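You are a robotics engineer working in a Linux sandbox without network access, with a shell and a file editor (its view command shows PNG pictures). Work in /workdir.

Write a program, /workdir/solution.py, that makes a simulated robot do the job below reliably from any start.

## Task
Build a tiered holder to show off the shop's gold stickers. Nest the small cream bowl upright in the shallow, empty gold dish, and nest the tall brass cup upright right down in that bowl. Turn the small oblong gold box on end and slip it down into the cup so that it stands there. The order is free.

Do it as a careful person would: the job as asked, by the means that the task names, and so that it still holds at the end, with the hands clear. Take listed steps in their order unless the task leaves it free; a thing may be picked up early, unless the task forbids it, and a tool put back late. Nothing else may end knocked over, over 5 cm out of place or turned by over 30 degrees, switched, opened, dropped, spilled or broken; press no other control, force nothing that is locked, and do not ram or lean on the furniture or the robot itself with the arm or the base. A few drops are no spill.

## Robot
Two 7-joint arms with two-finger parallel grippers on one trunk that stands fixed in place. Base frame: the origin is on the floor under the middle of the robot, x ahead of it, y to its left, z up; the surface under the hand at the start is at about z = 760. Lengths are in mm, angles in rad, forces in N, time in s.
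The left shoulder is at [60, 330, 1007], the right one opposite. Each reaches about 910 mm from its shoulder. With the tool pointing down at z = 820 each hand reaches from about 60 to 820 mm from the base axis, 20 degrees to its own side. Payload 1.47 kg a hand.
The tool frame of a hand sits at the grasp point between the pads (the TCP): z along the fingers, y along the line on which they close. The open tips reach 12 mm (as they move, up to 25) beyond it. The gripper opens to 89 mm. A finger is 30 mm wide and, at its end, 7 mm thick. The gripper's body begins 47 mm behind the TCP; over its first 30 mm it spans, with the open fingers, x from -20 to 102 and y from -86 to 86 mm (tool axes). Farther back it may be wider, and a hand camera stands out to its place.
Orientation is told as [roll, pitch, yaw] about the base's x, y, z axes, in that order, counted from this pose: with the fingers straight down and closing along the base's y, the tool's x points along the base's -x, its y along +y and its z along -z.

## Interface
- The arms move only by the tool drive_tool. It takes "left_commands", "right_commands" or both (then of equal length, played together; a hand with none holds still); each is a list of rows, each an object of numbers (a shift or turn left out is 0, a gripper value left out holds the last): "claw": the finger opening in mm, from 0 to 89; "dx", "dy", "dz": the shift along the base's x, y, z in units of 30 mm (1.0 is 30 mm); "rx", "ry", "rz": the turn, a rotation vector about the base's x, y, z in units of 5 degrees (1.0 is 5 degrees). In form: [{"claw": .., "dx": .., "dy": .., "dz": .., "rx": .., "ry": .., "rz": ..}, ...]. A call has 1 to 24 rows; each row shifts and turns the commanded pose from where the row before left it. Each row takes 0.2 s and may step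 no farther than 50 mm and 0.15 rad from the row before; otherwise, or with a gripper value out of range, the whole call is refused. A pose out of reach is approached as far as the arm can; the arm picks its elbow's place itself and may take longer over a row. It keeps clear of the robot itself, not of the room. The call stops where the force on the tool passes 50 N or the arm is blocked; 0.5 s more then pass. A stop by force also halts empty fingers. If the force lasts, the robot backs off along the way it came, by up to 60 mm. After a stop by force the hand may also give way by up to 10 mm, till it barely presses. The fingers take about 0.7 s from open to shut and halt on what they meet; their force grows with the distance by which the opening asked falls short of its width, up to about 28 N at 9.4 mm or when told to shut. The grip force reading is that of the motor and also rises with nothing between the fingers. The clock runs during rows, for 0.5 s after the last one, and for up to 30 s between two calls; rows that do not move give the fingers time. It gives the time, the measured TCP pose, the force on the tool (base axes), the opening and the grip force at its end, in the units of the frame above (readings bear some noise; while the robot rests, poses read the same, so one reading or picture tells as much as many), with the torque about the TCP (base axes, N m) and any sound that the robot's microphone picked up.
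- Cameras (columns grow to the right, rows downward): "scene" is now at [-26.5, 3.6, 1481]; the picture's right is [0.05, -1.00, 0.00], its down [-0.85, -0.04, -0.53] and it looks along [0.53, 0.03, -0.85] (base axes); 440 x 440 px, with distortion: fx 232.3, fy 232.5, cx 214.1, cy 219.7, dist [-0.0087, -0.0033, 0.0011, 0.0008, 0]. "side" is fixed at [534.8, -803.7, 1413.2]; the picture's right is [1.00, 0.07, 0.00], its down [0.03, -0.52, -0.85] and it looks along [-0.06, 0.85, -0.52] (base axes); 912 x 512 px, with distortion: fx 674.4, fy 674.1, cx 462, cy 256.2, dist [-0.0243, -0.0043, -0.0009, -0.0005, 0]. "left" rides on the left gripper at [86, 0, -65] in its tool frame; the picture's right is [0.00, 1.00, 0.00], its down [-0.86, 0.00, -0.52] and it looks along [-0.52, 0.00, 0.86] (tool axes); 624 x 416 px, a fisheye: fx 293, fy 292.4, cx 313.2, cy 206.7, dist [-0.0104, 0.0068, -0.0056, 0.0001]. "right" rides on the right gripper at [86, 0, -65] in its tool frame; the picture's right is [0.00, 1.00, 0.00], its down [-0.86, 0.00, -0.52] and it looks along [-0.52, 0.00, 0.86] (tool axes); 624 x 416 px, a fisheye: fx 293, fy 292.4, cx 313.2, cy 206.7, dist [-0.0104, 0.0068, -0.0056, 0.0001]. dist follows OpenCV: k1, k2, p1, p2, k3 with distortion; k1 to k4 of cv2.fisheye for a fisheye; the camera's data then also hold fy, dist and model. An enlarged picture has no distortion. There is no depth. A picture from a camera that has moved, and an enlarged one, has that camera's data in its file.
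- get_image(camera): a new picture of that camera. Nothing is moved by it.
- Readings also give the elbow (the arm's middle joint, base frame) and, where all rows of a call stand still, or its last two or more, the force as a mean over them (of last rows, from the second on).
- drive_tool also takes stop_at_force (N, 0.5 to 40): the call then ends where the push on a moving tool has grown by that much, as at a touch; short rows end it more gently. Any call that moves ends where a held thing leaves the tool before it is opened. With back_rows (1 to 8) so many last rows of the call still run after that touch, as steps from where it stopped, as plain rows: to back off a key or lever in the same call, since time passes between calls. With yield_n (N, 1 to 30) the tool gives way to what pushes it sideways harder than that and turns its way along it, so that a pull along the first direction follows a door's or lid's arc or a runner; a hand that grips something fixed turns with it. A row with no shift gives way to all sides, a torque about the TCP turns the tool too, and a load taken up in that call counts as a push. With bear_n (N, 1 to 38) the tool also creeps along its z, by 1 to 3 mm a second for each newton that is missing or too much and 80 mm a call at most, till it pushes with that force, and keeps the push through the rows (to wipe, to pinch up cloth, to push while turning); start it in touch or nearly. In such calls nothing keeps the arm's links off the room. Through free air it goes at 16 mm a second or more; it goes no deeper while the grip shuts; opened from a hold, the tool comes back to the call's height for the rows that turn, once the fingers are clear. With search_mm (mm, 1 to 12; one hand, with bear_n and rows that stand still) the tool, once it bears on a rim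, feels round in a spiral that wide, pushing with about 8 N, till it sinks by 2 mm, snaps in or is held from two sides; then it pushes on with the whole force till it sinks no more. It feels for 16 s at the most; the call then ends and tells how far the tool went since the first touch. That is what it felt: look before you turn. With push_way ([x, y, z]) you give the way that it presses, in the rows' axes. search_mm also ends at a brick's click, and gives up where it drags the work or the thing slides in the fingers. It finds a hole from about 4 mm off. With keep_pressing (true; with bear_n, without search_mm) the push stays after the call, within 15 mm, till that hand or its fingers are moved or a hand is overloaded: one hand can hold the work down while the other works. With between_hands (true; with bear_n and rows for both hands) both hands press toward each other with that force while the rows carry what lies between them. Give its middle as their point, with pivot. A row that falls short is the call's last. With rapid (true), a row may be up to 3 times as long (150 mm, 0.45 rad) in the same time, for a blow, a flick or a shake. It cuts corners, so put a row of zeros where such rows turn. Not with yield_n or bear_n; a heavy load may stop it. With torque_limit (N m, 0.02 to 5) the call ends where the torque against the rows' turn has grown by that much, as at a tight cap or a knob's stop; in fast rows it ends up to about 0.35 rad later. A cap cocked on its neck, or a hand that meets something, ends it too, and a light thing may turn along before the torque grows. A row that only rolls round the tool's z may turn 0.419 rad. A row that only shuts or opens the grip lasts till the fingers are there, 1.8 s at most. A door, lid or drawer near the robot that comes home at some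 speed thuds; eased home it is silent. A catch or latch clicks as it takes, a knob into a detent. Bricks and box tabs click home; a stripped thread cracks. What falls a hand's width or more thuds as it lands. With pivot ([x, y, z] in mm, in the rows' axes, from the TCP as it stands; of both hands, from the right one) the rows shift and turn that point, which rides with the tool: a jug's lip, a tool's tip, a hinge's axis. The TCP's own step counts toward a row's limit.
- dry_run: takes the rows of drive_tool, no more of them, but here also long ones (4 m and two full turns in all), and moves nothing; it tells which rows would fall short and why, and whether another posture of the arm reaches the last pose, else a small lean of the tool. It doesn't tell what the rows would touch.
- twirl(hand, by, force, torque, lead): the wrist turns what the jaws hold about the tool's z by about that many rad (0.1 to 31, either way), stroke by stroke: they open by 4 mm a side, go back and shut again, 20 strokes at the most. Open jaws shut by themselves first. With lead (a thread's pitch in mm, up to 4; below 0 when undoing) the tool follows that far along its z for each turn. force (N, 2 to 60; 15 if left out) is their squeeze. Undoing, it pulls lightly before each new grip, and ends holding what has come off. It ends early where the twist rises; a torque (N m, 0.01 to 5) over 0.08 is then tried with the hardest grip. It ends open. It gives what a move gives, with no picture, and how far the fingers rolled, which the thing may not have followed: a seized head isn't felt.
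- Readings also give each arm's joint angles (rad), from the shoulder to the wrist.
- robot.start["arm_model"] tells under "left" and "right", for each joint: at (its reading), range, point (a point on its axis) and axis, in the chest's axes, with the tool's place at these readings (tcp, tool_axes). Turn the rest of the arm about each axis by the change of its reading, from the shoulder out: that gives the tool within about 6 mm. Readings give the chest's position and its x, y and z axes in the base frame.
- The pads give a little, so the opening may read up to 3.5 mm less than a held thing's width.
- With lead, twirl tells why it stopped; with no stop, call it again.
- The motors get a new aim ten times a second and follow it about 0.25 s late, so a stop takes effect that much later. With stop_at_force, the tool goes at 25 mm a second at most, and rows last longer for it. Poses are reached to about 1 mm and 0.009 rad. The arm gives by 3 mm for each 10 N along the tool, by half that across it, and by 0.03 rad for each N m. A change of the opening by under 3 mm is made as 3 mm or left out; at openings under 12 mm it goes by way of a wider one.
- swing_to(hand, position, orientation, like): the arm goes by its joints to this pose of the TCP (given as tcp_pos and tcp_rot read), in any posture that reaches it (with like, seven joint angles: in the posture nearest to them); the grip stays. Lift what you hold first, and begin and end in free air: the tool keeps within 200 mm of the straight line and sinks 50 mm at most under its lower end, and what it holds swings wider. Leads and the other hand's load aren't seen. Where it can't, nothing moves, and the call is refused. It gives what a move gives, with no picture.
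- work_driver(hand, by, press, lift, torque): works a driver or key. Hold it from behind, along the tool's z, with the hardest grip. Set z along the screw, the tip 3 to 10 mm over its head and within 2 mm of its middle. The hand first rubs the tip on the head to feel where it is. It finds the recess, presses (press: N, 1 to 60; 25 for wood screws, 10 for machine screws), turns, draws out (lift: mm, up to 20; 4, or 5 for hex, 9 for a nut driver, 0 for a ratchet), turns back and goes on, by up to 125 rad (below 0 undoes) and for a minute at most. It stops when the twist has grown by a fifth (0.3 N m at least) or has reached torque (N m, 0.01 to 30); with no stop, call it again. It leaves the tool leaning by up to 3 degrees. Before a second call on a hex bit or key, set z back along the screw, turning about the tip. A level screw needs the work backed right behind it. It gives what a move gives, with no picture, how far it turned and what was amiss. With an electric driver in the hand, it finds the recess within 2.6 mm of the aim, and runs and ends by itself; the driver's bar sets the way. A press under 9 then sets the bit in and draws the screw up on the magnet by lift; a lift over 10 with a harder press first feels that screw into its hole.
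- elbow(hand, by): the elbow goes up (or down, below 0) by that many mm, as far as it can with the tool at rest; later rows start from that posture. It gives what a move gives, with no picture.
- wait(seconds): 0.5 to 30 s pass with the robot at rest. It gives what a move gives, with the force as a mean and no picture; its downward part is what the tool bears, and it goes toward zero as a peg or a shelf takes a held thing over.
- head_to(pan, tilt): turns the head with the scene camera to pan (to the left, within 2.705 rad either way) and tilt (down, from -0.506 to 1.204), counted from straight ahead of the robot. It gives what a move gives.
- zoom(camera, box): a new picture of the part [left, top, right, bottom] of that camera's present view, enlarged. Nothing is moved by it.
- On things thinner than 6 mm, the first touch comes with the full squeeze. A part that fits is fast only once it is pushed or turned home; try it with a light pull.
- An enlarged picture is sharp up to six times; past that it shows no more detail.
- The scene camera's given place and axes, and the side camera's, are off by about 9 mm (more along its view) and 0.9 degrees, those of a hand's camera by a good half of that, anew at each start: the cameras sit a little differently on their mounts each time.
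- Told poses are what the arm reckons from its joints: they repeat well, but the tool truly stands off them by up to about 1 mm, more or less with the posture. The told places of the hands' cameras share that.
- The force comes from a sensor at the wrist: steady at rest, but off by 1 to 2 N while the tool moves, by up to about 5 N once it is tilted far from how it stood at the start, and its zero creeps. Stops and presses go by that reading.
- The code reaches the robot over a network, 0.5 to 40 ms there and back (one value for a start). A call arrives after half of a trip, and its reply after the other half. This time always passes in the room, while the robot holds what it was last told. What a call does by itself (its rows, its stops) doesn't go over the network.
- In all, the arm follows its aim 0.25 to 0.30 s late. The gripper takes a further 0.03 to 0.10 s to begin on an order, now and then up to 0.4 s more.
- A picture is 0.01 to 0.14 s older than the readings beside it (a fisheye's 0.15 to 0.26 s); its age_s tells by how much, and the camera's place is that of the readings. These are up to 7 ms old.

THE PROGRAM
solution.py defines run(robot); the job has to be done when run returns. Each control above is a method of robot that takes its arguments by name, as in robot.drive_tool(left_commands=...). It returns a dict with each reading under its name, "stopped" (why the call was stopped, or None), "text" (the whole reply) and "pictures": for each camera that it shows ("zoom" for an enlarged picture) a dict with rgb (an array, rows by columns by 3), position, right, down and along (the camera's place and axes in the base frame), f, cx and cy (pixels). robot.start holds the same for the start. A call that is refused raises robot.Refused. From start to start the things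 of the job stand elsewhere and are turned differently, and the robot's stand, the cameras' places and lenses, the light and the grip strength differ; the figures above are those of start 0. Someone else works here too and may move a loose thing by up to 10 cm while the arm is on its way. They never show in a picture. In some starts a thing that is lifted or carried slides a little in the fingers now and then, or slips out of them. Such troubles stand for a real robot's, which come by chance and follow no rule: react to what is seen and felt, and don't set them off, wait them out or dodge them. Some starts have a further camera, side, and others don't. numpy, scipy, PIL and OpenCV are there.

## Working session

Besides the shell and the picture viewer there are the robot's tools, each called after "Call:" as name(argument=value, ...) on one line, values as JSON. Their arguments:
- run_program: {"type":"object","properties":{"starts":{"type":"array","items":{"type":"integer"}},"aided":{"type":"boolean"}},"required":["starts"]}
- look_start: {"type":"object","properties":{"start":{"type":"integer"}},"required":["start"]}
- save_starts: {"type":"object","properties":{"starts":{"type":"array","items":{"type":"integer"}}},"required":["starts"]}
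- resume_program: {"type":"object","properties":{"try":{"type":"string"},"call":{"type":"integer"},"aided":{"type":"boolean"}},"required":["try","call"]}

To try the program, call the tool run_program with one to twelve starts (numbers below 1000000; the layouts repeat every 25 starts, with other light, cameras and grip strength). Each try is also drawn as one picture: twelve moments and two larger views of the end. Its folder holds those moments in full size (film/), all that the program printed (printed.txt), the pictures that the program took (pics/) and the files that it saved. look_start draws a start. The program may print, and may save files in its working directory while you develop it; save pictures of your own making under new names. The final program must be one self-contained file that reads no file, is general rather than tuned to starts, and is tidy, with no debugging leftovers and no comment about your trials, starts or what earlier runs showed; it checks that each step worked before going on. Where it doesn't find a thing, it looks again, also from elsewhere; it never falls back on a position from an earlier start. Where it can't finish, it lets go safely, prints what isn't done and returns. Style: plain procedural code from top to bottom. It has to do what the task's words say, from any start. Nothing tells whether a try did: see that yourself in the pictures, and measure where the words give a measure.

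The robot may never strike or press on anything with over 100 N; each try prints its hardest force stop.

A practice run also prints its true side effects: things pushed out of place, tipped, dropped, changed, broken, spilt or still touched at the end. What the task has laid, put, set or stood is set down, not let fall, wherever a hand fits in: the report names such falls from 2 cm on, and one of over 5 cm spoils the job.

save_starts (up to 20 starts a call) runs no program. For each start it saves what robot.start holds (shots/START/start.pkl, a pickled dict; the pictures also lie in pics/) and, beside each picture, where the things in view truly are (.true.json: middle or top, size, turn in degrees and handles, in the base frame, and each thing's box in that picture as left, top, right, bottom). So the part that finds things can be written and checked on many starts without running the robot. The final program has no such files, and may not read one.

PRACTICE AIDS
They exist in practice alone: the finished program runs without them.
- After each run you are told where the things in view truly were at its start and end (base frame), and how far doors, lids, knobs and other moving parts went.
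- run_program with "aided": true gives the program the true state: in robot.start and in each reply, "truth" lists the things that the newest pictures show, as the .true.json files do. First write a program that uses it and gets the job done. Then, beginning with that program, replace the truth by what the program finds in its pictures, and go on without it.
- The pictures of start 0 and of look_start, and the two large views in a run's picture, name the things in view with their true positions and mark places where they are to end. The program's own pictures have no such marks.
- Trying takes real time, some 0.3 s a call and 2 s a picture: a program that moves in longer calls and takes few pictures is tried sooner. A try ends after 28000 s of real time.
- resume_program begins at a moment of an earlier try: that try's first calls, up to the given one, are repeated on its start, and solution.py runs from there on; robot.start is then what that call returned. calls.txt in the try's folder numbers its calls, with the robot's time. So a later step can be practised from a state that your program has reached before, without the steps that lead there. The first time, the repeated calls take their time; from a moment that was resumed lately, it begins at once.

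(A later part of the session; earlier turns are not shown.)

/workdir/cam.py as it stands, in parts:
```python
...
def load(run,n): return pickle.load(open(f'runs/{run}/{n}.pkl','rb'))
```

Call:
run_program(starts=[2,4,5,13,16,20], aided=true)

```text
start 2: the program ran to its end; ended at 196 s after 162 calls; force stops 0; side effects: none; picture: runs/006_start2/film.png
truly, at the start (base frame, mm): small bowl middle [346.0, -238.0, 784.0], turned -174.0 degrees; coin dish top [367.0, -19.0, 762.0], turned 43.0 degrees; brass cup middle [398.0, 196.0, 810.0], turned -119.0 degrees; bead bowl top [346.0, -238.0, 765.0], turned -174.0 degrees; gold sticker box middle [817.0, 33.0, 775.0], turned -92.0 degrees; brass cup top [398.0, 196.0, 764.0], turned -119.0 degrees; wooden rubber stamp middle [490.0, -150.0, 799.0], turned -90.0 degrees; ink pad middle [540.0, -280.0, 768.0], turned -90.0 degrees; sticker pack middle [496.0, 195.0, 817.0], turned -90.0 degrees; coin dish middle [367.0, -19.0, 769.0], turned 43.0 degrees; sticker pack middle [524.0, 200.0, 819.0], turned -90.0 degrees; sticker pack middle [538.0, 205.0, 821.0], turned -90.0 degrees; kraft card middle [500.0, -20.0, 760.0], turned -93.0 degrees; sticker pack middle [552.0, 213.0, 817.0], turned -90.0 degrees; sticker pack middle [566.0, 198.0, 817.0], turned -90.0 degrees; sticker pack middle [582.0, 182.0, 825.0], turned -90.0 degrees
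truly, at the end (base frame, mm): small bowl middle [368.0, -19.0, 788.0], turned -174.0 degrees; coin dish top [367.0, -19.0, 762.0], turned 44.0 degrees; brass cup middle [368.0, -19.0, 831.0], turned -120.0 degrees; bead bowl top [368.0, -19.0, 769.0], turned -174.0 degrees; gold sticker box middle [367.0, -19.0, 835.0], turned 180.0 degrees; brass cup top [368.0, -19.0, 785.0], turned -120.0 degrees; wrapping cloth middle [339.0, -631.0, 760.0], its own corners [[183.0, -472.0, 761.0], [181.0, -775.0, 761.0], [485.0, -783.0, 761.0], [487.0, -481.0, 761.0]], 100% lying open; backing card middle [540.0, -410.0, 761.0], turned -92.0 degrees; ink pad middle [540.0, -280.0, 768.0], turned -90.0 degrees; sticker pack middle [496.0, 195.0, 817.0], turned -90.0 degrees; wrapping drawer middle [380.0, -403.0, 659.0], slid to 0.0 (shut 0.0, open 300.0); sticker pack middle [524.0, 200.0, 819.0], turned -90.0 degrees; sticker pack middle [538.0, 205.0, 821.0], turned -90.0 degrees; postal scale tare button middle [529.0, -705.0, 779.0], slid to -0.0 (shut 0.0, open 2.0); eraser middle [485.0, 725.0, 766.0], turned -20.0 degrees; sticker pack middle [552.0, 213.0, 817.0], turned -90.0 degrees
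truly, parts that move: stamp frame slides from 0 (shut) to 14 (open) mm: -0 at the start, -0 to -0 on the way, -0 at the end; wrapping drawer slides from 0 (shut) to 300 (open) mm: 0 at the start, 0 to 0 on the way, 0 at the end; postal scale tare button slides from 0 (shut) to 2 (open) mm: -0 at the start, -0 to -0 on the way, -0 at the end; tape drawer slides from 0 (shut) to 300 (open) mm: 0 at the start, 0 to 0 on the way, 0 at the end
    0.2   -0.2] F [-0.2, -0.2, 0.0] M [0.03, -0.03, 0.01] w 55.1 0.0 q [ 0.98 -0.51 -0.65  2.77 -0.41  0.83  0.68]
shut 178.0 [341.4, -223.1, 858.2] [-180.1    0.2   -0.2] F [-0.2, -0.3, 0.2] M [0.01, 0.0, 0.0] w 30.4 27.8 q [ 0.98 -0.51 -0.65  2.77 -0.41  0.83  0.68]
lift 181.0 [340.8, -223.1, 993.1] [-180.1    0.     0.1] F [0.1, -0.1, -0.6] M [0.02, 0.01, -0.01] w 30.4 27.7 q [ 0.97 -0.7  -0.48  2.5  -0.32  1.3   0.68]
   TRUE gold sticker box [340.0, -223.0, 945.0] 180.0 90 [895.0, 995.0]
stopped 187.7 stopped in row 6 (right hand): the force on the tool changed by as muc
set 187.7 [368.5, -18.9, 883.6] [-180.1    0.     0.1] F [-0.2, -0.3, 0.5] M [0.03, -0.02, 0.0] w 30.4 28.2 q [ 1.14  0.01 -0.35  2.29  0.    0.85  0.79]
   TRUE gold sticker box [367.0, -19.0, 835.0] 180.0 90 [785.0, 885.0]
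   TRUE brass cup [368.0, -19.0, 831.0] -120.0 0 [781.0, 882.0]
   TRUE small bowl [368.0, -19.0, 788.0] -174.0 0 [764.0, 813.0]
   TRUE coin dish [367.0, -19.0, 769.0] 44.0 0 [760.0, 778.0]

start 4: the program ran to its end; ended at 191 s after 162 calls; force stops 0; side effects: none; picture: runs/006_start4/film.png
truly, at the start (base frame, mm): small bowl middle [298.0, -125.0, 784.0], turned 119.0 degrees; coin dish top [242.0, 107.0, 762.0], turned -16.0 degrees; brass cup middle [409.0, 211.0, 810.0], turned 173.0 degrees; bead bowl top [298.0, -125.0, 765.0], turned 119.0 degrees; gold sticker box middle [817.0, 83.0, 775.0], turned -92.0 degrees; brass cup top [409.0, 211.0, 764.0], turned 173.0 degrees; sticker pack middle [496.0, 245.0, 817.0], turned -90.0 degrees; sticker pack middle [524.0, 250.0, 819.0], turned -90.0 degrees; sticker pack middle [538.0, 255.0, 821.0], turned -90.0 degrees; coin dish middle [242.0, 107.0, 769.0], turned -16.0 degrees; sticker pack middle [552.0, 263.0, 817.0], turned -90.0 degrees; sticker pack middle [566.0, 248.0, 817.0], turned -90.0 degrees; sticker pack middle [582.0, 232.0, 825.0], turned -90.0 degrees; wooden rubber stamp middle [490.0, -100.0, 799.0], turned -90.0 degrees; sticker pack middle [595.0, 245.0, 819.0], turned -90.0 degrees; clear tray middle [552.0, 248.0, 785.0], turned -90.0 degrees
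truly, at the end (base frame, mm): small bowl middle [243.0, 107.0, 788.0], turned 121.0 degrees; coin dish top [242.0, 107.0, 762.0], turned -16.0 degrees; brass cup middle [242.0, 107.0, 831.0], turned 174.0 degrees; bead bowl top [243.0, 107.0, 769.0], turned 121.0 degrees; gold sticker box middle [239.0, 107.0, 835.0], turned 0.0 degrees; brass cup top [244.0, 107.0, 785.0], turned 174.0 degrees; wrapping cloth middle [339.0, -581.0, 760.0], its own corners [[183.0, -422.0, 761.0], [181.0, -725.0, 761.0], [485.0, -733.0, 761.0], [487.0, -431.0, 761.0]], 100% lying open; sticker pack middle [496.0, 245.0, 817.0], turned -90.0 degrees; backing card middle [540.0, -360.0, 761.0], turned -92.0 degrees; sticker pack middle [524.0, 250.0, 819.0], turned -90.0 degrees; sticker pack middle [538.0, 255.0, 821.0], turned -90.0 degrees; sticker pack middle [552.0, 263.0, 817.0], turned -90.0 degrees; postal scale tare button middle [529.0, -655.0, 779.0], slid to -0.0 (shut 0.0, open 2.0); sticker pack middle [566.0, 248.0, 817.0], turned -90.0 degrees; wrapping drawer middle [380.0, -353.0, 659.0], slid to 0.0 (shut 0.0, open 300.0); sticker pack middle [582.0, 232.0, 825.0], turned -90.0 degrees
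truly, parts that move: stamp frame slides from 0 (shut) to 14 (open) mm: -0 at the start, -0 to -0 on the way, -0 at the end; postal scale tare button slides from 0 (shut) to 2 (open) mm: -0 at the start, -0 to -0 on the way, -0 at the end; wrapping drawer slides from 0 (shut) to 300 (open) mm: 0 at the start, 0 to 0 on the way, 0 at the end; tape drawer slides from 0 (shut) to 300 (open) mm: 0 at the start, 0 to 0 on the way, 0 at the end
2, 311.3, 858.6] [180.2   0.1   0.2] F [0.0, 0.2, 0.1] M [-0.03, 0.0, 0.0] w 55.2 0.0 q [ 1.4  -1.51 -1.19  2.72 -1.2   1.66  1.02]
shut 172.4 [340.1, 311.2, 858.6] [180.2   0.1   0.3] F [-0.1, 0.0, 0.2] M [-0.04, -0.01, 0.0] w 30.5 27.9 q [ 1.4  -1.51 -1.19  2.72 -1.2   1.66  1.02]
lift 175.4 [340.2, 311.4, 992.8] [180.2   0.1   0.3] F [0.1, -0.1, -0.7] M [0.01, 0.02, 0.0] w 30.5 28.5 q [ 1.52 -1.39 -0.83  2.46 -0.85  1.84  1.02]
   TRUE gold sticker box [340.0, 311.0, 944.0] 0.0 90 [894.0, 994.0]
stopped 182.1 stopped in row 6 (left hand): the force on the tool changed by as much
set 182.1 [241.8, 107.6, 884.3] [180.3   0.1   0.2] F [0.2, 0.4, 0.6] M [-0.04, -0.02, 0.01] w 30.5 27.8 q [ 1.89 -0.92 -0.97  2.73 -0.78  1.18  1.53]
   TRUE gold sticker box [239.0, 107.0, 835.0] 0.0 90 [785.0, 886.0]
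   TRUE brass cup [242.0, 107.0, 831.0] 174.0 2 [780.0, 883.0]
   TRUE small bowl [243.0, 107.0, 788.0] 121.0 0 [764.0, 813.0]
   TRUE coin dish [242.0, 107.0, 769.0] -16.0 0 [760.0, 778.0]

start 5: the program ran to its end; ended at 196 s after 162 calls; force stops 0; side effects: none; picture: runs/006_start5/film.png
truly, at the start (base frame, mm): small bowl middle [327.0, -181.0, 784.0], turned 76.0 degrees; coin dish top [380.0, -8.0, 762.0], turned -171.0 degrees; brass cup middle [416.0, 275.0, 810.0], turned -17.0 degrees; bead bowl top [327.0, -181.0, 765.0], turned 76.0 degrees; gold sticker box middle [817.0, 83.0, 775.0], turned -92.0 degrees; brass cup top [416.0, 275.0, 764.0], turned -17.0 degrees; sticker pack middle [496.0, 245.0, 817.0], turned -90.0 degrees; sticker pack middle [524.0, 250.0, 819.0], turned -90.0 degrees; wooden rubber stamp middle [490.0, -100.0, 799.0], turned -90.0 degrees; sticker pack middle [538.0, 255.0, 821.0], turned -90.0 degrees; sticker pack middle [552.0, 263.0, 817.0], turned -90.0 degrees; sticker pack middle [566.0, 248.0, 817.0], turned -90.0 degrees; sticker pack middle [582.0, 232.0, 825.0], turned -90.0 degrees; ink pad middle [540.0, -230.0, 768.0], turned -90.0 degrees; sticker pack middle [595.0, 245.0, 819.0], turned -90.0 degrees; sticker pack middle [609.0, 234.0, 822.0], turned -90.0 degrees
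truly, at the end (base frame, mm): small bowl middle [380.0, -8.0, 788.0], turned 73.0 degrees; coin dish top [380.0, -8.0, 762.0], turned -171.0 degrees; brass cup middle [417.0, 275.0, 810.0], turned -17.0 degrees; bead bowl top [380.0, -8.0, 769.0], turned 73.0 degrees; gold sticker box middle [418.0, 275.0, 814.0], turned 0.0 degrees; brass cup top [417.0, 275.0, 764.0], turned -17.0 degrees; wrapping cloth middle [339.0, -581.0, 760.0], its own corners [[183.0, -422.0, 761.0], [181.0, -725.0, 761.0], [485.0, -733.0, 761.0], [487.0, -431.0, 761.0]], 100% lying open; sticker pack middle [496.0, 245.0, 817.0], turned -90.0 degrees; backing card middle [540.0, -360.0, 761.0], turned -92.0 degrees; sticker pack middle [524.0, 250.0, 819.0], turned -90.0 degrees; sticker pack middle [538.0, 255.0, 821.0], turned -90.0 degrees; postal scale tare button middle [529.0, -655.0, 779.0], slid to -0.0 (shut 0.0, open 2.0); sticker pack middle [552.0, 263.0, 817.0], turned -90.0 degrees; sticker pack middle [566.0, 248.0, 817.0], turned -90.0 degrees; wrapping drawer middle [380.0, -353.0, 659.0], slid to 0.0 (shut 0.0, open 300.0); sticker pack middle [582.0, 232.0, 825.0], turned -90.0 degrees
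truly, parts that move: stamp frame slides from 0 (shut) to 14 (open) mm: -0 at the start, -0 to -0 on the way, -0 at the end; postal scale tare button slides from 0 (shut) to 2 (open) mm: -0 at the start, -0 to -0 on the way, -0 at the end; wrapping drawer slides from 0 (shut) to 300 (open) mm: 0 at the start, 0 to 0 on the way, 0 at the end; tape drawer slides from 0 (shut) to 300 (open) mm: 0 at the start, 0 to 0 on the way, 0 at the end
.5, 858.2] [179.8   0.3   0.2] F [-0.1, -0.2, -0.2] M [0.03, -0.02, 0.01] w 55.1 0.1 q [ 1.09 -0.47 -0.68  2.74 -0.4   0.81  0.75]
shut 175.3 [340.1, 195.6, 858.1] [179.8   0.3   0.2] F [-0.3, 0.0, 0.2] M [0.04, -0.03, 0.01] w 30.3 27.8 q [ 1.09 -0.47 -0.68  2.74 -0.4   0.81  0.75]
lift 178.3 [339.4, 194.5, 993.1] [179.8   0.3   0.2] F [-0.4, -0.3, -0.9] M [0.05, -0.06, 0.0] w 30.3 27.7 q [ 1.1  -0.68 -0.52  2.48 -0.33  1.28  0.77]
   TRUE gold sticker box [340.0, 194.0, 941.0] 0.0 90 [891.0, 991.0]
stopped 185.1 stopped in row 9 (left hand): the force on the tool changed by as much
set 185.1 [417.3, 275.1, 875.9] [179.8   0.3   0.2] F [-0.5, -0.1, 0.1] M [0.05, -0.06, 0.01] w 30.3 27.6 q [ 1.11 -0.39 -0.95  2.55 -0.42  0.86  0.47]
   TRUE gold sticker box [418.0, 275.0, 814.0] 0.0 90 [764.0, 864.0]
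   TRUE brass cup [417.0, 275.0, 810.0] -17.0 0 [760.0, 860.0]
   TRUE small bowl [380.0, -8.0, 788.0] 73.0 0 [764.0, 813.0]
   TRUE coin dish [380.0, -8.0, 769.0] -171.0 0 [760.0, 778.0]

start 13: the program ran to its end; ended at 194 s after 162 calls; force stops 0; side effects: none; picture: runs/006_start13/film.png
truly, at the start (base frame, mm): small bowl middle [363.0, -215.0, 784.0], turned 171.0 degrees; coin dish top [389.0, 60.0, 762.0], turned -79.0 degrees; brass cup middle [225.0, 98.0, 810.0], turned 88.0 degrees; bead bowl top [363.0, -215.0, 765.0], turned 171.0 degrees; gold sticker box middle [817.0, 83.0, 775.0], turned -92.0 degrees; brass cup top [225.0, 98.0, 764.0], turned 88.0 degrees; sticker pack middle [496.0, 245.0, 817.0], turned -90.0 degrees; sticker pack middle [524.0, 250.0, 819.0], turned -90.0 degrees; sticker pack middle [538.0, 255.0, 821.0], turned -90.0 degrees; sticker pack middle [582.0, 232.0, 825.0], turned -90.0 degrees; sticker pack middle [552.0, 263.0, 817.0], turned -90.0 degrees; sticker pack middle [566.0, 248.0, 817.0], turned -90.0 degrees; sticker pack middle [595.0, 245.0, 819.0], turned -90.0 degrees; sticker pack middle [609.0, 234.0, 822.0], turned -90.0 degrees; coin dish middle [389.0, 60.0, 769.0], turned -79.0 degrees; clear tray middle [552.0, 248.0, 785.0], turned -90.0 degrees
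truly, at the end (base frame, mm): small bowl middle [391.0, 60.0, 788.0], turned 171.0 degrees; coin dish top [389.0, 60.0, 762.0], turned -79.0 degrees; brass cup middle [391.0, 60.0, 831.0], turned 88.0 degrees; bead bowl top [391.0, 60.0, 769.0], turned 171.0 degrees; gold sticker box middle [390.0, 61.0, 835.0], turned 0.0 degrees; brass cup top [391.0, 60.0, 785.0], turned 88.0 degrees; wrapping cloth middle [339.0, -581.0, 760.0], its own corners [[183.0, -422.0, 761.0], [181.0, -725.0, 761.0], [485.0, -733.0, 761.0], [487.0, -431.0, 761.0]], 100% lying open; sticker pack middle [496.0, 245.0, 817.0], turned -90.0 degrees; backing card middle [540.0, -360.0, 761.0], turned -92.0 degrees; sticker pack middle [524.0, 250.0, 819.0], turned -90.0 degrees; sticker pack middle [538.0, 255.0, 821.0], turned -90.0 degrees; postal scale tare button middle [529.0, -655.0, 779.0], slid to -0.0 (shut 0.0, open 2.0); sticker pack middle [552.0, 263.0, 817.0], turned -90.0 degrees; sticker pack middle [566.0, 248.0, 817.0], turned -90.0 degrees; wrapping drawer middle [380.0, -353.0, 659.0], slid to 0.0 (shut 0.0, open 300.0); sticker pack middle [582.0, 232.0, 825.0], turned -90.0 degrees
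truly, parts that move: stamp frame slides from 0 (shut) to 14 (open) mm: -0 at the start, -0 to -0 on the way, -0 at the end; postal scale tare button slides from 0 (shut) to 2 (open) mm: -0 at the start, -0 to -0 on the way, -0 at the end; wrapping drawer slides from 0 (shut) to 300 (open) mm: 0 at the start, 0 to 0 on the way, 0 at the end; tape drawer slides from 0 (shut) to 300 (open) mm: 0 at the start, 0 to 0 on the way, 0 at the end
.3 [340.4, 263.1, 857.8] [180.1  -0.2   0. ] F [0.2, 0.0, 0.1] M [0.0, 0.02, 0.0] w 55.1 0.0 q [ 1.4  -1.07 -1.15  2.73 -0.99  1.26  1.01]
shut 175.5 [341.0, 263.4, 857.9] [180.1  -0.1   0. ] F [-0.1, -0.2, 0.2] M [0.03, -0.05, 0.0] w 30.2 27.3 q [ 1.4  -1.06 -1.15  2.73 -0.99  1.26  1.01]
lift 178.5 [340.8, 262.8, 993.0] [180.1  -0.1   0. ] F [0.1, 0.3, -0.4] M [-0.04, 0.02, 0.0] w 30.2 27.8 q [ 1.42 -1.09 -0.81  2.48 -0.69  1.59  0.96]
   TRUE gold sticker box [340.0, 262.0, 945.0] 0.0 90 [895.0, 995.0]
stopped 184.9 stopped in row 6 (left hand): the force on the tool changed by as much
set 184.9 [390.8, 61.3, 883.5] [180.1  -0.1   0. ] F [0.2, 0.4, 0.8] M [-0.05, 0.03, 0.01] w 30.2 27.5 q [ 2.23 -0.43 -1.48  2.31 -0.54  0.95  1.09]
   TRUE gold sticker box [390.0, 61.0, 835.0] 0.0 91 [785.0, 886.0]
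   TRUE brass cup [391.0, 60.0, 831.0] 88.0 1 [780.0, 882.0]
   TRUE small bowl [391.0, 60.0, 788.0] 171.0 0 [764.0, 813.0]
   TRUE coin dish [389.0, 60.0, 769.0] -79.0 0 [760.0, 778.0]

start 16: the program ran to its end; ended at 198 s after 162 calls; force stops 0; side effects: none; picture: runs/006_start16/film.png
truly, at the start (base frame, mm): small bowl middle [243.0, 15.0, 784.0], turned -176.0 degrees; coin dish top [326.0, 166.0, 762.0], turned -69.0 degrees; brass cup middle [305.0, 366.0, 810.0], turned 119.0 degrees; bead bowl top [243.0, 15.0, 765.0], turned -176.0 degrees; gold sticker box middle [817.0, 83.0, 775.0], turned -92.0 degrees; brass cup top [305.0, 366.0, 764.0], turned 119.0 degrees; wooden rubber stamp middle [490.0, -100.0, 799.0], turned -90.0 degrees; kraft card middle [500.0, 30.0, 760.0], turned -93.0 degrees; sticker pack middle [496.0, 245.0, 817.0], turned -90.0 degrees; sticker pack middle [582.0, 232.0, 825.0], turned -90.0 degrees; sticker pack middle [524.0, 250.0, 819.0], turned -90.0 degrees; sticker pack middle [538.0, 255.0, 821.0], turned -90.0 degrees; greeting card box middle [683.0, 71.0, 793.0], turned -90.0 degrees; sticker pack middle [566.0, 248.0, 817.0], turned -90.0 degrees; coin dish middle [326.0, 166.0, 769.0], turned -69.0 degrees; sticker pack middle [609.0, 234.0, 822.0], turned -90.0 degrees
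truly, at the end (base frame, mm): small bowl middle [326.0, 166.0, 788.0], turned -176.0 degrees; coin dish top [326.0, 166.0, 762.0], turned -69.0 degrees; brass cup middle [326.0, 166.0, 831.0], turned 116.0 degrees; bead bowl top [326.0, 166.0, 769.0], turned -176.0 degrees; gold sticker box middle [327.0, 166.0, 835.0], turned 0.0 degrees; brass cup top [327.0, 166.0, 785.0], turned 116.0 degrees; wrapping cloth middle [339.0, -581.0, 760.0], its own corners [[183.0, -422.0, 761.0], [181.0, -725.0, 761.0], [485.0, -733.0, 761.0], [487.0, -431.0, 761.0]], 100% lying open; sticker pack middle [496.0, 245.0, 817.0], turned -90.0 degrees; backing card middle [540.0, -360.0, 761.0], turned -92.0 degrees; sticker pack middle [524.0, 250.0, 819.0], turned -90.0 degrees; sticker pack middle [538.0, 255.0, 821.0], turned -90.0 degrees; postal scale tare button middle [529.0, -655.0, 779.0], slid to -0.0 (shut 0.0, open 2.0); sticker pack middle [552.0, 263.0, 817.0], turned -90.0 degrees; sticker pack middle [566.0, 248.0, 817.0], turned -90.0 degrees; wrapping drawer middle [380.0, -353.0, 659.0], slid to 0.0 (shut 0.0, open 300.0); sticker pack middle [582.0, 232.0, 825.0], turned -90.0 degrees
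truly, parts that move: stamp frame slides from 0 (shut) to 14 (open) mm: -0 at the start, -0 to -0 on the way, -0 at the end; postal scale tare button slides from 0 (shut) to 2 (open) mm: -0 at the start, -0 to -0 on the way, -0 at the end; wrapping drawer slides from 0 (shut) to 300 (open) mm: 0 at the start, 0 to 0 on the way, 0 at the end; tape drawer slides from 0 (shut) to 300 (open) mm: 0 at the start, 0 to 0 on the way, 0 at the end
2, 368.3, 857.7] [180.   -0.1  -0.2] F [0.0, 0.0, -0.1] M [0.0, 0.02, 0.0] w 55.2 0.1 q [ 1.01 -1.07 -1.13  2.75 -0.99  1.27  0.64]
shut 179.8 [340.2, 368.4, 857.8] [180.   -0.1  -0.2] F [0.4, 0.0, 0.1] M [0.02, 0.08, -0.01] w 30.4 28.2 q [ 1.01 -1.07 -1.13  2.75 -0.99  1.27  0.64]
lift 182.9 [340.2, 369.3, 993.1] [180.   -0.1  -0.2] F [0.0, -0.5, -0.8] M [0.09, 0.03, -0.01] w 30.4 27.6 q [ 1.03 -1.1  -0.79  2.49 -0.68  1.59  0.59]
   TRUE gold sticker box [340.0, 370.0, 945.0] 0.0 90 [895.0, 995.0]
stopped 189.6 stopped in row 6 (left hand): the force on the tool changed by as much
set 189.6 [327.1, 165.7, 883.0] [180.   -0.1  -0.2] F [0.1, -0.4, 0.3] M [0.09, 0.01, 0.0] w 30.4 27.6 q [ 1.38 -0.6  -0.82  2.68 -0.52  0.97  0.97]
   TRUE gold sticker box [327.0, 166.0, 835.0] 0.0 90 [785.0, 886.0]
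   TRUE brass cup [326.0, 166.0, 831.0] 116.0 1 [780.0, 882.0]
   TRUE small bowl [326.0, 166.0, 788.0] -176.0 0 [764.0, 813.0]
   TRUE coin dish [326.0, 166.0, 769.0] -69.0 0 [760.0, 778.0]

start 20: the program ran to its end; ended at 196 s after 162 calls; force stops 0; side effects: none; picture: runs/006_start20/film.png
truly, at the start (base frame, mm): small bowl middle [307.0, -281.0, 784.0], turned -146.0 degrees; coin dish top [336.0, -70.0, 762.0], turned -136.0 degrees; brass cup middle [294.0, 182.0, 810.0], turned 3.0 degrees; bead bowl top [307.0, -281.0, 765.0], turned -146.0 degrees; gold sticker box middle [817.0, -17.0, 775.0], turned -92.0 degrees; brass cup top [294.0, 182.0, 764.0], turned 3.0 degrees; sticker pack middle [496.0, 145.0, 817.0], turned -90.0 degrees; sticker pack middle [524.0, 150.0, 819.0], turned -90.0 degrees; sticker pack middle [538.0, 155.0, 821.0], turned -90.0 degrees; sticker pack middle [552.0, 163.0, 817.0], turned -90.0 degrees; sticker pack middle [566.0, 148.0, 817.0], turned -90.0 degrees; sticker pack middle [582.0, 132.0, 825.0], turned -90.0 degrees; sticker pack middle [595.0, 145.0, 819.0], turned -90.0 degrees; sticker pack middle [609.0, 134.0, 822.0], turned -90.0 degrees; clear tray middle [552.0, 148.0, 785.0], turned -90.0 degrees; coin dish middle [336.0, -70.0, 769.0], turned -136.0 degrees
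truly, at the end (base frame, mm): small bowl middle [337.0, -71.0, 788.0], turned -147.0 degrees; coin dish top [336.0, -70.0, 762.0], turned -136.0 degrees; brass cup middle [337.0, -71.0, 831.0], turned 1.0 degrees; bead bowl top [337.0, -71.0, 769.0], turned -147.0 degrees; gold sticker box middle [336.0, -71.0, 835.0], turned 180.0 degrees; brass cup top [338.0, -71.0, 785.0], turned 1.0 degrees; backing card middle [540.0, -460.0, 761.0], turned -92.0 degrees; wrapping cloth middle [339.0, -681.0, 760.0], its own corners [[183.0, -522.0, 761.0], [181.0, -825.0, 761.0], [485.0, -833.0, 761.0], [487.0, -531.0, 761.0]], 100% lying open; ink pad middle [540.0, -330.0, 768.0], turned -90.0 degrees; eraser middle [485.0, 675.0, 766.0], turned -20.0 degrees; polishing block middle [400.0, 750.0, 786.0], turned -90.0 degrees; wooden rubber stamp middle [490.0, -200.0, 799.0], turned -90.0 degrees; box lid middle [265.0, 835.0, 857.0], turned -87.0 degrees; card drawer middle [380.0, 633.0, 659.0], slid to 0.0 (shut 0.0, open 300.0); sticker pack middle [496.0, 145.0, 817.0], turned -90.0 degrees; postal scale tare button middle [529.0, -755.0, 779.0], slid to -0.0 (shut 0.0, open 2.0)
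truly, parts that move: wrapping drawer slides from 0 (shut) to 300 (open) mm: 0 at the start, 0 to 0 on the way, 0 at the end; postal scale tare button slides from 0 (shut) to 2 (open) mm: -0 at the start, -0 to -0 on the way, -0 at the end; card drawer slides from 0 (shut) to 300 (open) mm: 0 at the start, 0 to 0 on the way, 0 at the end; tape drawer slides from 0 (shut) to 300 (open) mm: 0 at the start, 0 to 0 on the way, 0 at the end
0.    -0.1    0.1] F [-0.3, 0.1, 0.4] M [-0.02, -0.06, 0.01] w 54.4 0.0 q [ 1.39 -1.14 -1.16  2.74 -1.03  1.33  1.01]
shut 177.6 [339.4, -272.8, 858.3] [-180.    -0.1    0.2] F [0.2, -0.3, 0.6] M [0.02, 0.02, 0.0] w 30.4 19.7 q [ 1.39 -1.13 -1.16  2.74 -1.03  1.33  1.01]
lift 180.6 [340.4, -272.9, 992.1] [-180.    -0.1    0.1] F [0.1, 0.2, -0.1] M [-0.03, 0.0, 0.0] w 30.4 20.4 q [ 1.42 -1.13 -0.81  2.48 -0.72  1.62  0.96]
   TRUE gold sticker box [341.0, -274.0, 944.0] 180.0 90 [894.0, 994.0]
stopped 187.2 stopped in row 6 (right hand): the force on the tool changed by as muc
set 187.2 [336.6, -70.6, 883.6] [-180.     0.     0.1] F [-0.1, -0.1, 0.8] M [0.01, -0.06, 0.01] w 30.4 20.5 q [ 2.01 -0.52 -1.21  2.46 -0.59  0.97  1.22]
   TRUE gold sticker box [336.0, -71.0, 835.0] 180.0 90 [785.0, 886.0]
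   TRUE brass cup [337.0, -71.0, 831.0] 1.0 1 [780.0, 882.0]
   TRUE small bowl [337.0, -71.0, 788.0] -147.0 0 [764.0, 813.0]
   TRUE coin dish [336.0, -70.0, 769.0] -136.0 0 [760.0, 778.0]
```

```bash
cd /workdir; grep -v '^$' runs/006_start5/printed.txt | sed -n 12,24p | cut -c1-130; grep -h -e SHORT -e 'left the' runs/006_*/printed.txt | cut -c1-200; grep -h '^down' runs/006_*/printed.txt | grep ' 3[78]\.[0-9] ' | sed 's/F.*q/q/'
cat > mont.py <<'E'
import sys,cv2,numpy as np,pickle
def L(run,n): return pickle.load(open(f'runs/{run}/{n}.pkl','rb'))
def mont(ims,cols,w,out='v/a.png'):
    h=int(w*ims[0].shape[0]/ims[0].shape[1])
    ims=[cv2.resize(i,(w,h),interpolation=cv2.INTER_AREA) for i in ims]
    while len(ims)%cols: ims.append(np.zeros_like(ims[0]))
    cv2.imwrite(out,np.vstack([np.hstack(ims[i:i+cols]) for i in range(0,len(ims),cols)]))
if __name__=='__main__':
    mont([L(r,n)['pic']['rgb'][:,:,::-1] for r in sys.argv[1].split(',') for n in sys.argv[2].split(',')],int(sys.argv[3]),int(sys.argv[4]))
E
python3 mont.py 006_start4 dish_over,bowl_over,bowl_pre1,bowl_above,stack_over,cup_over,cup_pre1,cup_above,cup_done,box_over,box_held,box_turned,box_end,box_pre2,box_above,all_done 4 390
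```

```text
   TRUE small bowl [380.0, -8.0, 788.0] 73.0 0 [764.0, 813.0]
   TRUE coin dish [380.0, -8.0, 769.0] -171.0 0 [760.0, 778.0]
stopped 101.9 stopped in row 2 (left hand): the force on the tool changed by as much
down 101.9 [458.2, 275.5, 887.2] [270.3  -0.1  -0.1] F [-0.5, -0.2, 0.4] M [0.04, -0.08, 0.01] w 29.6 0.1 q [-1.18 -0.39  1.27  2.
shut 102.9 [458.2, 275.5, 887.1] [270.3  -0.1  -0.1] F [-0.2, 0.0, -0.3] M [0.0, -0.03, 0.0] w 0.0 22.1 q [-1.18 -0.39  1.27  2.39
lift 105.1 [458.0, 274.6, 927.7] [270.3  -0.1   0. ] F [-0.1, -0.2, -0.4] M [0.03, -0.02, 0.0] w 0.0 22.5 q [-1.1  -0.46  1.14  2.
   TRUE brass cup [416.0, 275.0, 810.0] -17.0 0 [760.0, 860.0]
   TRUE small bowl [380.0, -8.0, 788.0] 73.0 0 [764.0, 813.0]
   TRUE brass cup [416.0, 275.0, 810.0] -17.0 0 [760.0, 860.0]
set 114.7 [385.8, -291.0, 853.4] [270.3   0.1   0.1] F [-0.5, -0.3, -0.2] M [0.05, -0.07, 0.01] w 0.0 22.8 q [-1.68 -1.2   2.13  0
   TRUE brass cup [416.0, 275.0, 810.0] -17.0 0 [760.0, 860.0]
   TRUE small bowl [380.0, -8.0, 788.0] 73.0 0 [764.0, 813.0]
   TRUE brass cup [416.0, 275.0, 810.0] -17.0 0 [760.0, 860.0]
down 135.0 [802.5, 83.7, 792.0] [177.9  38.1  -0.1] q [ 0.36  0.99 -0.06  1.3  -0.59  0.25  0.84]
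down 137.9 [802.1, 83.0, 792.7] [178.   37.8  -0.2] q [ 0.36  0.99 -0.06  1.3  -0.59  0.26  0.84]
down 138.5 [802.1, -16.7, 791.8] [-182.1   37.9   -0.1] q [ 0.43  1.11 -0.    1.07 -0.68  0.45  1.  ]
down 138.1 [801.8, 83.3, 792.3] [178.   38.1  -0.1] q [ 0.36  0.99 -0.07  1.31 -0.58  0.25  0.83]
```

View /workdir/v/a.png

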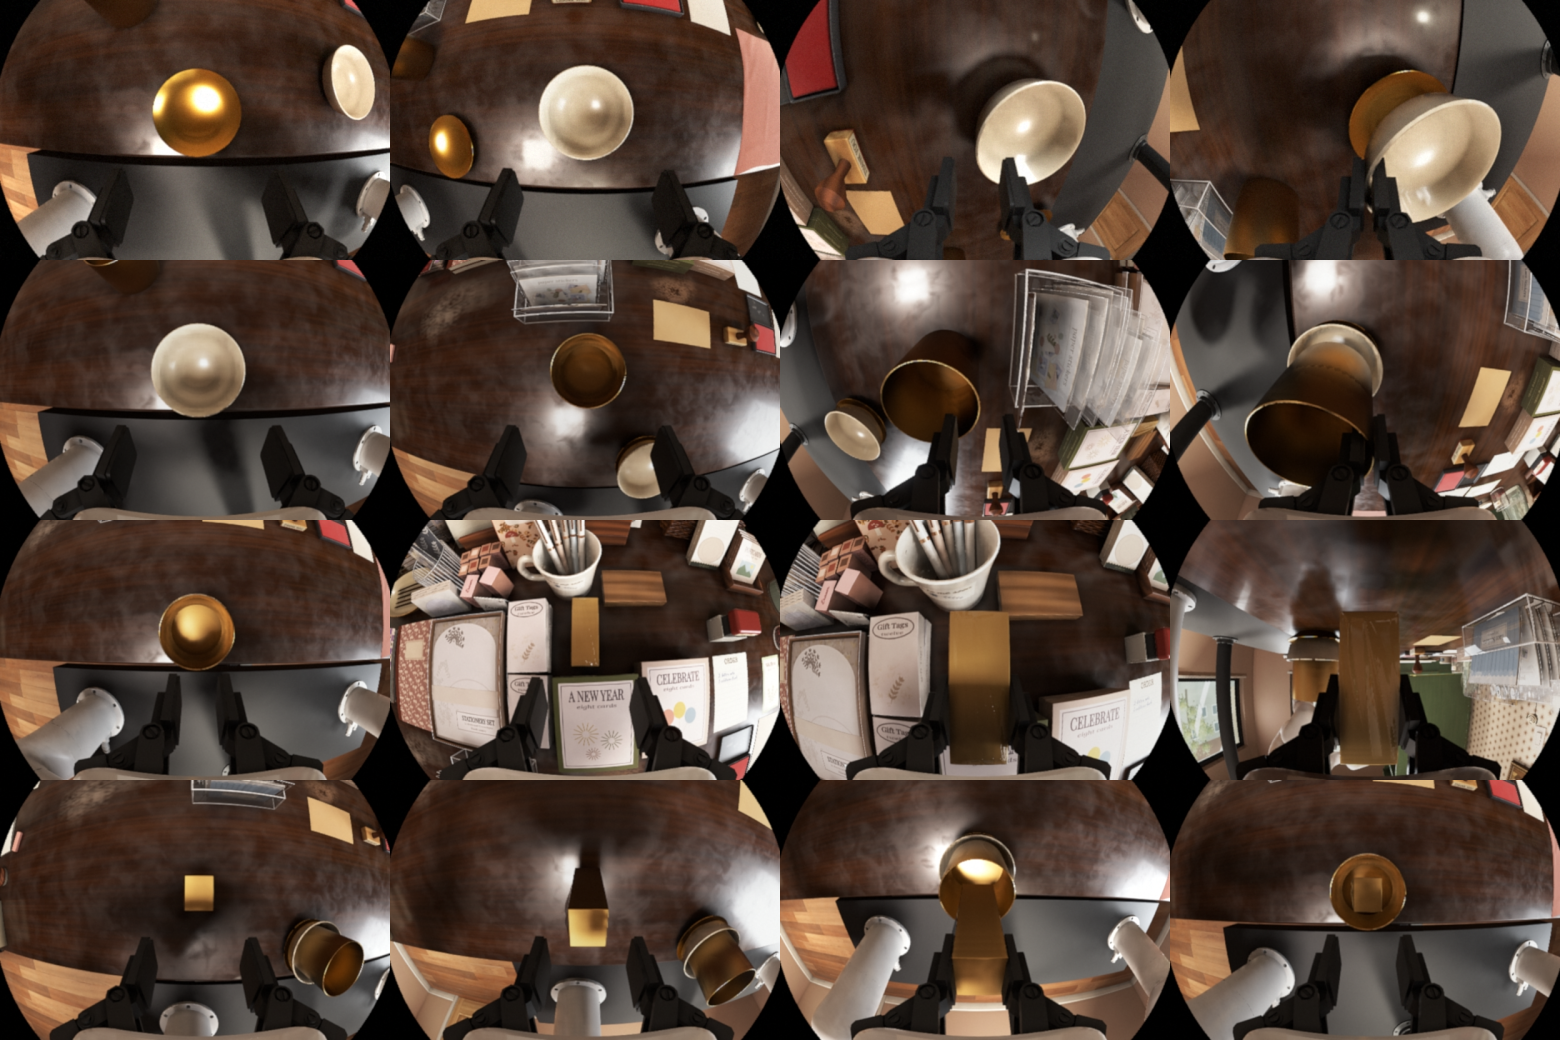

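```bash
cd /workdir; cat > vis.py <<'E'
import cv2
import numpy as np
from scipy import ndimage
from scipy.optimize import least_squares
from scipy.signal import fftconvolve
from scipy.spatial.transform import Rotation

TABLE = 760.0
UP = np.array([0.0, 0.0, 1.0])
DOWN = np.diag([-1.0, 1.0, -1.0])


def unit(v):
    v = np.asarray(v, float)
    return v / (np.linalg.norm(v, axis=-1, keepdims=True) + 1e-12)


def turn(vector):
    return Rotation.from_rotvec(vector).as_matrix()


def make_view(picture, error=np.zeros(6)):
    """A picture with its camera; error is the camera's shift and turn on its mount, in its own axes."""
    axes = np.column_stack([picture["right"], picture["down"], picture["along"]])
    return {"picture": picture, "rgb": picture["rgb"],
            "position": picture["position"] + axes @ error[:3], "axes": axes @ turn(error[3:])}


def project(view, points):
    """Pixel places of base-frame points."""
    picture = view["picture"]
    x, y, z = np.moveaxis((points - view["position"]) @ view["axes"], -1, 0)
    k = picture.get("dist", np.zeros(5))
    if picture.get("model") == "fisheye":
        r = np.hypot(x, y) + 1e-9
        t = np.arctan2(r, z)
        scale = t * (1 + t**2 * (k[0] + t**2 * (k[1] + t**2 * (k[2] + t**2 * k[3])))) / r
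        u, v = x * scale, y * scale
    else:
        u, v = x / np.maximum(z, 1e-3), y / np.maximum(z, 1e-3)
        r2 = np.minimum(u * u + v * v, 4.0)
        scale = 1 + r2 * (k[0] + r2 * (k[1] + r2 * k[4]))
        u, v = (u * scale + 2 * k[2] * u * v + k[3] * (r2 + 2 * u * u),
                v * scale + 2 * k[3] * u * v + k[2] * (r2 + 2 * v * v))
    return np.stack([picture["cx"] + picture["f"] * u, picture["cy"] + picture.get("fy", picture["f"]) * v], -1)


def sample(image, pixels):
    pixels = pixels.astype(np.float32)
    return cv2.remap(image, pixels[..., 0], pixels[..., 1], cv2.INTER_LINEAR)


def plane(area, z, step):
    """Points of a level grid over area (x0, x1, y0, y1); rows run along x."""
    x, y = np.meshgrid(np.arange(area[0], area[1], step), np.arange(area[2], area[3], step), indexing="ij")
    return np.stack([x, y, np.full_like(x, z, dtype=float)], -1)


def usable(picture):
    """The part of a hand camera's picture that shows the room: no fingers and no dark corners."""
    rows, columns = picture["rgb"].shape[:2]
    v, u = np.mgrid[:rows, :columns]
    u, v = (u - picture["cx"]) / picture["f"], (v - picture["cy"]) / picture["f"]
    mask = np.hypot(u, v) < 1.02
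    mask &= ~((v > 0.15) & (np.abs(u) > 0.28) & (np.abs(u) < 0.5 + (v - 0.15))) & (v < 0.62)
    mask[:2], mask[:, :2], mask[:, -2:] = False, False, False
    return mask.astype(np.uint8)


def calibrate(pictures):
    """How a hand camera really sits on its mount, from features that several of its pictures share."""
    views = [make_view(p) for p in pictures]
    sift = cv2.SIFT_create(2500, contrastThreshold=0.02)
    found = []
    for view in views:
        grid = plane((350, 1000, -600, 600), TABLE + 25, 1.0)
        pixels = project(view, grid)
        grey = sample(cv2.cvtColor(view["rgb"], cv2.COLOR_RGB2GRAY), pixels)
        mask = cv2.erode(sample(usable(view["picture"]), pixels), np.ones((9, 9)))
        keys, descriptors = sift.detectAndCompute(grey, mask)
        places = np.array([[350 + k.pt[1], -600 + k.pt[0], TABLE + 25] for k in keys])
        found.append((places, descriptors))
    pairs = []
    for i in range(len(views)):
        for j in range(i):
            if min(len(found[i][0]), len(found[j][0])) < 2:
                continue
            for best, second in cv2.BFMatcher().knnMatch(found[i][1], found[j][1], k=2):
                a, b = found[i][0][best.queryIdx], found[j][0][best.trainIdx]
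                if best.distance < 0.72 * second.distance and np.linalg.norm(a - b) < 120:
                    pairs.append((i, j, *((a - views[i]["position"]) @ views[i]["axes"]),
                                  *((b - views[j]["position"]) @ views[j]["axes"])))
    if len(pairs) < 40:
        return np.zeros(6), 0
    pairs = np.array(pairs)
    index = pairs[:, :2].astype(int)
    rays = unit(pairs[:, 2:].reshape(-1, 2, 3))
    spread = np.array([4, 4, 4, 0.008, 0.008, 0.008])

    def misses(x):
        moved = [make_view(p, x * spread) for p in pictures]
        origins = np.array([v["position"] for v in moved])[index]
        ways = np.einsum("npij,npj->npi", np.array([v["axes"] for v in moved])[index], rays)
        base = unit(origins[:, 1] - origins[:, 0])
        sides = np.cross(base[:, None], ways)
        gap = np.sum(sides[:, 0] * ways[:, 1], -1) / np.sqrt(np.sum(sides**2, (1, 2)) / 2)
        return np.r_[gap * 300, 1.5 * x]

    x = np.zeros(6)
    for scale in (4.0, 1.5, 0.7):
        x = least_squares(misses, x, loss="cauchy", f_scale=scale).x
    return x * spread, int(np.sum(np.abs(misses(x)[:-6]) < 1))
E
cat > t3.py <<'E'
from vis import *; from mont import L; import pickle,time,glob
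np.set_printoptions(precision=2,suppress=True,linewidth=150)
cal={}
for run in ['005_start1']+['006_start%d'%s for s in (2,4,5,13,16,20)]:
  for h in ['left','right']:
    P=[L(run,'start')['pictures'][h]]+[L(run,f'cal_{h}{i}')['pic'] for i in range(5)]+[L(run,f'wide_{h}')['pic']]
    t=time.time(); e,n=calibrate(P); t=time.time()-t
    e2,n2=calibrate([P[i] for i in (0,2,3,5)])
    cal[run,h]=e
    print(run,h,e[:3],np.degrees(e[3:]),n,round(t,1),'|',(e2-e)[:3],np.degrees(e2-e)[3:],n2)
pickle.dump(cal,open('cal.pkl','wb'))
E
python3 t3.py
```

```text
005_start1 left [-4.67 -1.32 -5.98] [-0.47  0.07  0.03] 1546 3.3 | [ 0.15  0.73 -0.08] [ 0.02 -0.06  0.06] 388
005_start1 right [ 1.9  -1.31  4.15] [ 0.04 -0.57  0.4 ] 1047 2.4 | [-0.12  0.21 -0.6 ] [-0.12  0.03 -0.07] 240
006_start2 left [-1.73  2.84  0.8 ] [ 0.2   0.44 -0.8 ] 1280 2.5 | [ 0.01 -0.48  0.2 ] [ 0.02  0.01 -0.08] 304
006_start2 right [ 6.14 -2.24  3.65] [-0.26 -0.29 -0.1 ] 642 2.0 | [-0.03 -0.98  0.27] [-0.03 -0.02  0.1 ] 163
006_start4 left [-1.55 -0.32 -5.21] [ 0.03 -0.27 -0.06] 770 2.4 | [ 0.09 -0.13 -0.23] [-0.12 -0.04  0.06] 189
006_start4 right [-1.79 -2.26 -0.59] [-0.09  0.16 -0.54] 556 2.2 | [-0.17  0.74  0.11] [ 0.    0.04 -0.12] 144
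006_start5 left [ 1.22 -0.44  2.32] [-0.29 -0.63  0.45] 764 2.4 | [ 0.19  0.46 -0.18] [ 0.03 -0.04  0.07] 175
006_start5 right [-1.73 -2.37 -0.66] [-0.1  -0.06 -0.22] 855 2.5 | [ 0.07 -1.17  0.64] [-0.01 -0.02  0.12] 167
006_start13 left [2.95 1.73 4.23] [-0.3  -0.09 -0.12] 1285 2.4 | [-0.29  0.04 -0.33] [-0.08  0.03  0.07] 316
006_start13 right [-0.5   1.27  9.44] [-0.41  0.05 -0.12] 710 1.6 | [-0.33  0.39  0.16] [ 0.02  0.04 -0.13] 200
006_start16 left [3.93 5.3  7.08] [0.1  0.18 0.31] 1271 3.0 | [ 0.02 -0.05 -0.03] [ 0.01 -0.01 -0.03] 329
006_start16 right [-1.53 -3.45 -9.07] [ 0.25 -0.11  0.23] 944 2.1 | [-0.35 -0.1  -0.21] [-0.08  0.05 -0.03] 202
006_start20 left [ 4.16  7.15 -3.75] [ 0.22 -0.34  0.22] 1580 2.3 | [-0.59 -1.01 -0.06] [ 0.    0.1  -0.25] 318
006_start20 right [ 1.91 -3.15  3.28] [ 0.2   0.03 -0.44] 910 1.7 | [-0.15  0.4   0.44] [ 0.01  0.02 -0.19] 185
```

```bash
cd /workdir; cat > t4.py <<'E'
from vis import *; from mont import *; import pickle,time,glob,warnings
cal=pickle.load(open('cal.pkl','rb'))
AREA=(120,940,-520,620); STEP=4.0
def height_map(views):
    levels=np.arange(0,150,8.0)
    ims=[]
    for v in views:
        g=np.log(cv2.GaussianBlur(v['rgb'].astype('f'),(0,0),1.0)+12)
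        ims.append((g,usable(v['picture'])))
    # exposure: equalise on the table plane
    grid=plane(AREA,TABLE,STEP)
    W=np.array([np.where(sample(m,project(v,grid))[...,None]>0,sample(g,project(v,grid)),np.nan) for v,(g,m) in zip(views,ims)])
    med=np.nanmedian(W,0)
    off=np.nanmedian(W-med,(1,2))
    costs=[]
    for z in levels:
        grid=plane(AREA,TABLE+z,STEP); W=[];M=[]
        for v,(g,m),o in zip(views,ims,off):
            px=project(v,grid); W.append(sample(g,px)-o); M.append(sample(m,px))
        W=np.array(W); M=np.array(M,'f')
        n=M.sum(0)+1e-6; mean=(W*M[...,None]).sum(0)/n[...,None]
        for it in range(2):
            d=np.abs(W-mean).mean(-1); w=M/(d+0.05); mean=(W*w[...,None]).sum(0)/(w.sum(0)[...,None]+1e-6)
        d=np.minimum(np.abs(W-mean).mean(-1),0.35)
        c=((d*M).sum(0)+0.35*1.5)/(n+1.5)
        costs.append(cv2.GaussianBlur(c,(0,0),1.5))
        if z==0: base=mean
    costs=np.array(costs)
    k=np.argmin(costs+0.0001*levels[:,None,None]+0.01*(levels>0)[:,None,None],0)
    return levels[k],base,costs
ims=[]
for run in ['006_start4','006_start20','006_start5']:
    V=[make_view(p,cal[run,h]) for h in ['left','right'] for p in [L(run,'start')['pictures'][h]]+[L(run,f'cal_{h}{i}')['pic'] for i in range(5)]+[L(run,f'wide_{h}')['pic']]]
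    t=time.time(); H,b,c=height_map(V); print(time.time()-t)
    ims+=[np.clip(np.exp(b)*1.3-12,0,255).astype('uint8')[::-1,::-1,::-1],cv2.applyColorMap((H*1.7).astype('uint8'),cv2.COLORMAP_JET)[::-1,::-1]]
mont(ims[0::2]+ims[1::2],3,520)
E
python3 -W ignore t4.py
```

```text
2.8422470092773438
2.594059467315674
2.6264383792877197
```

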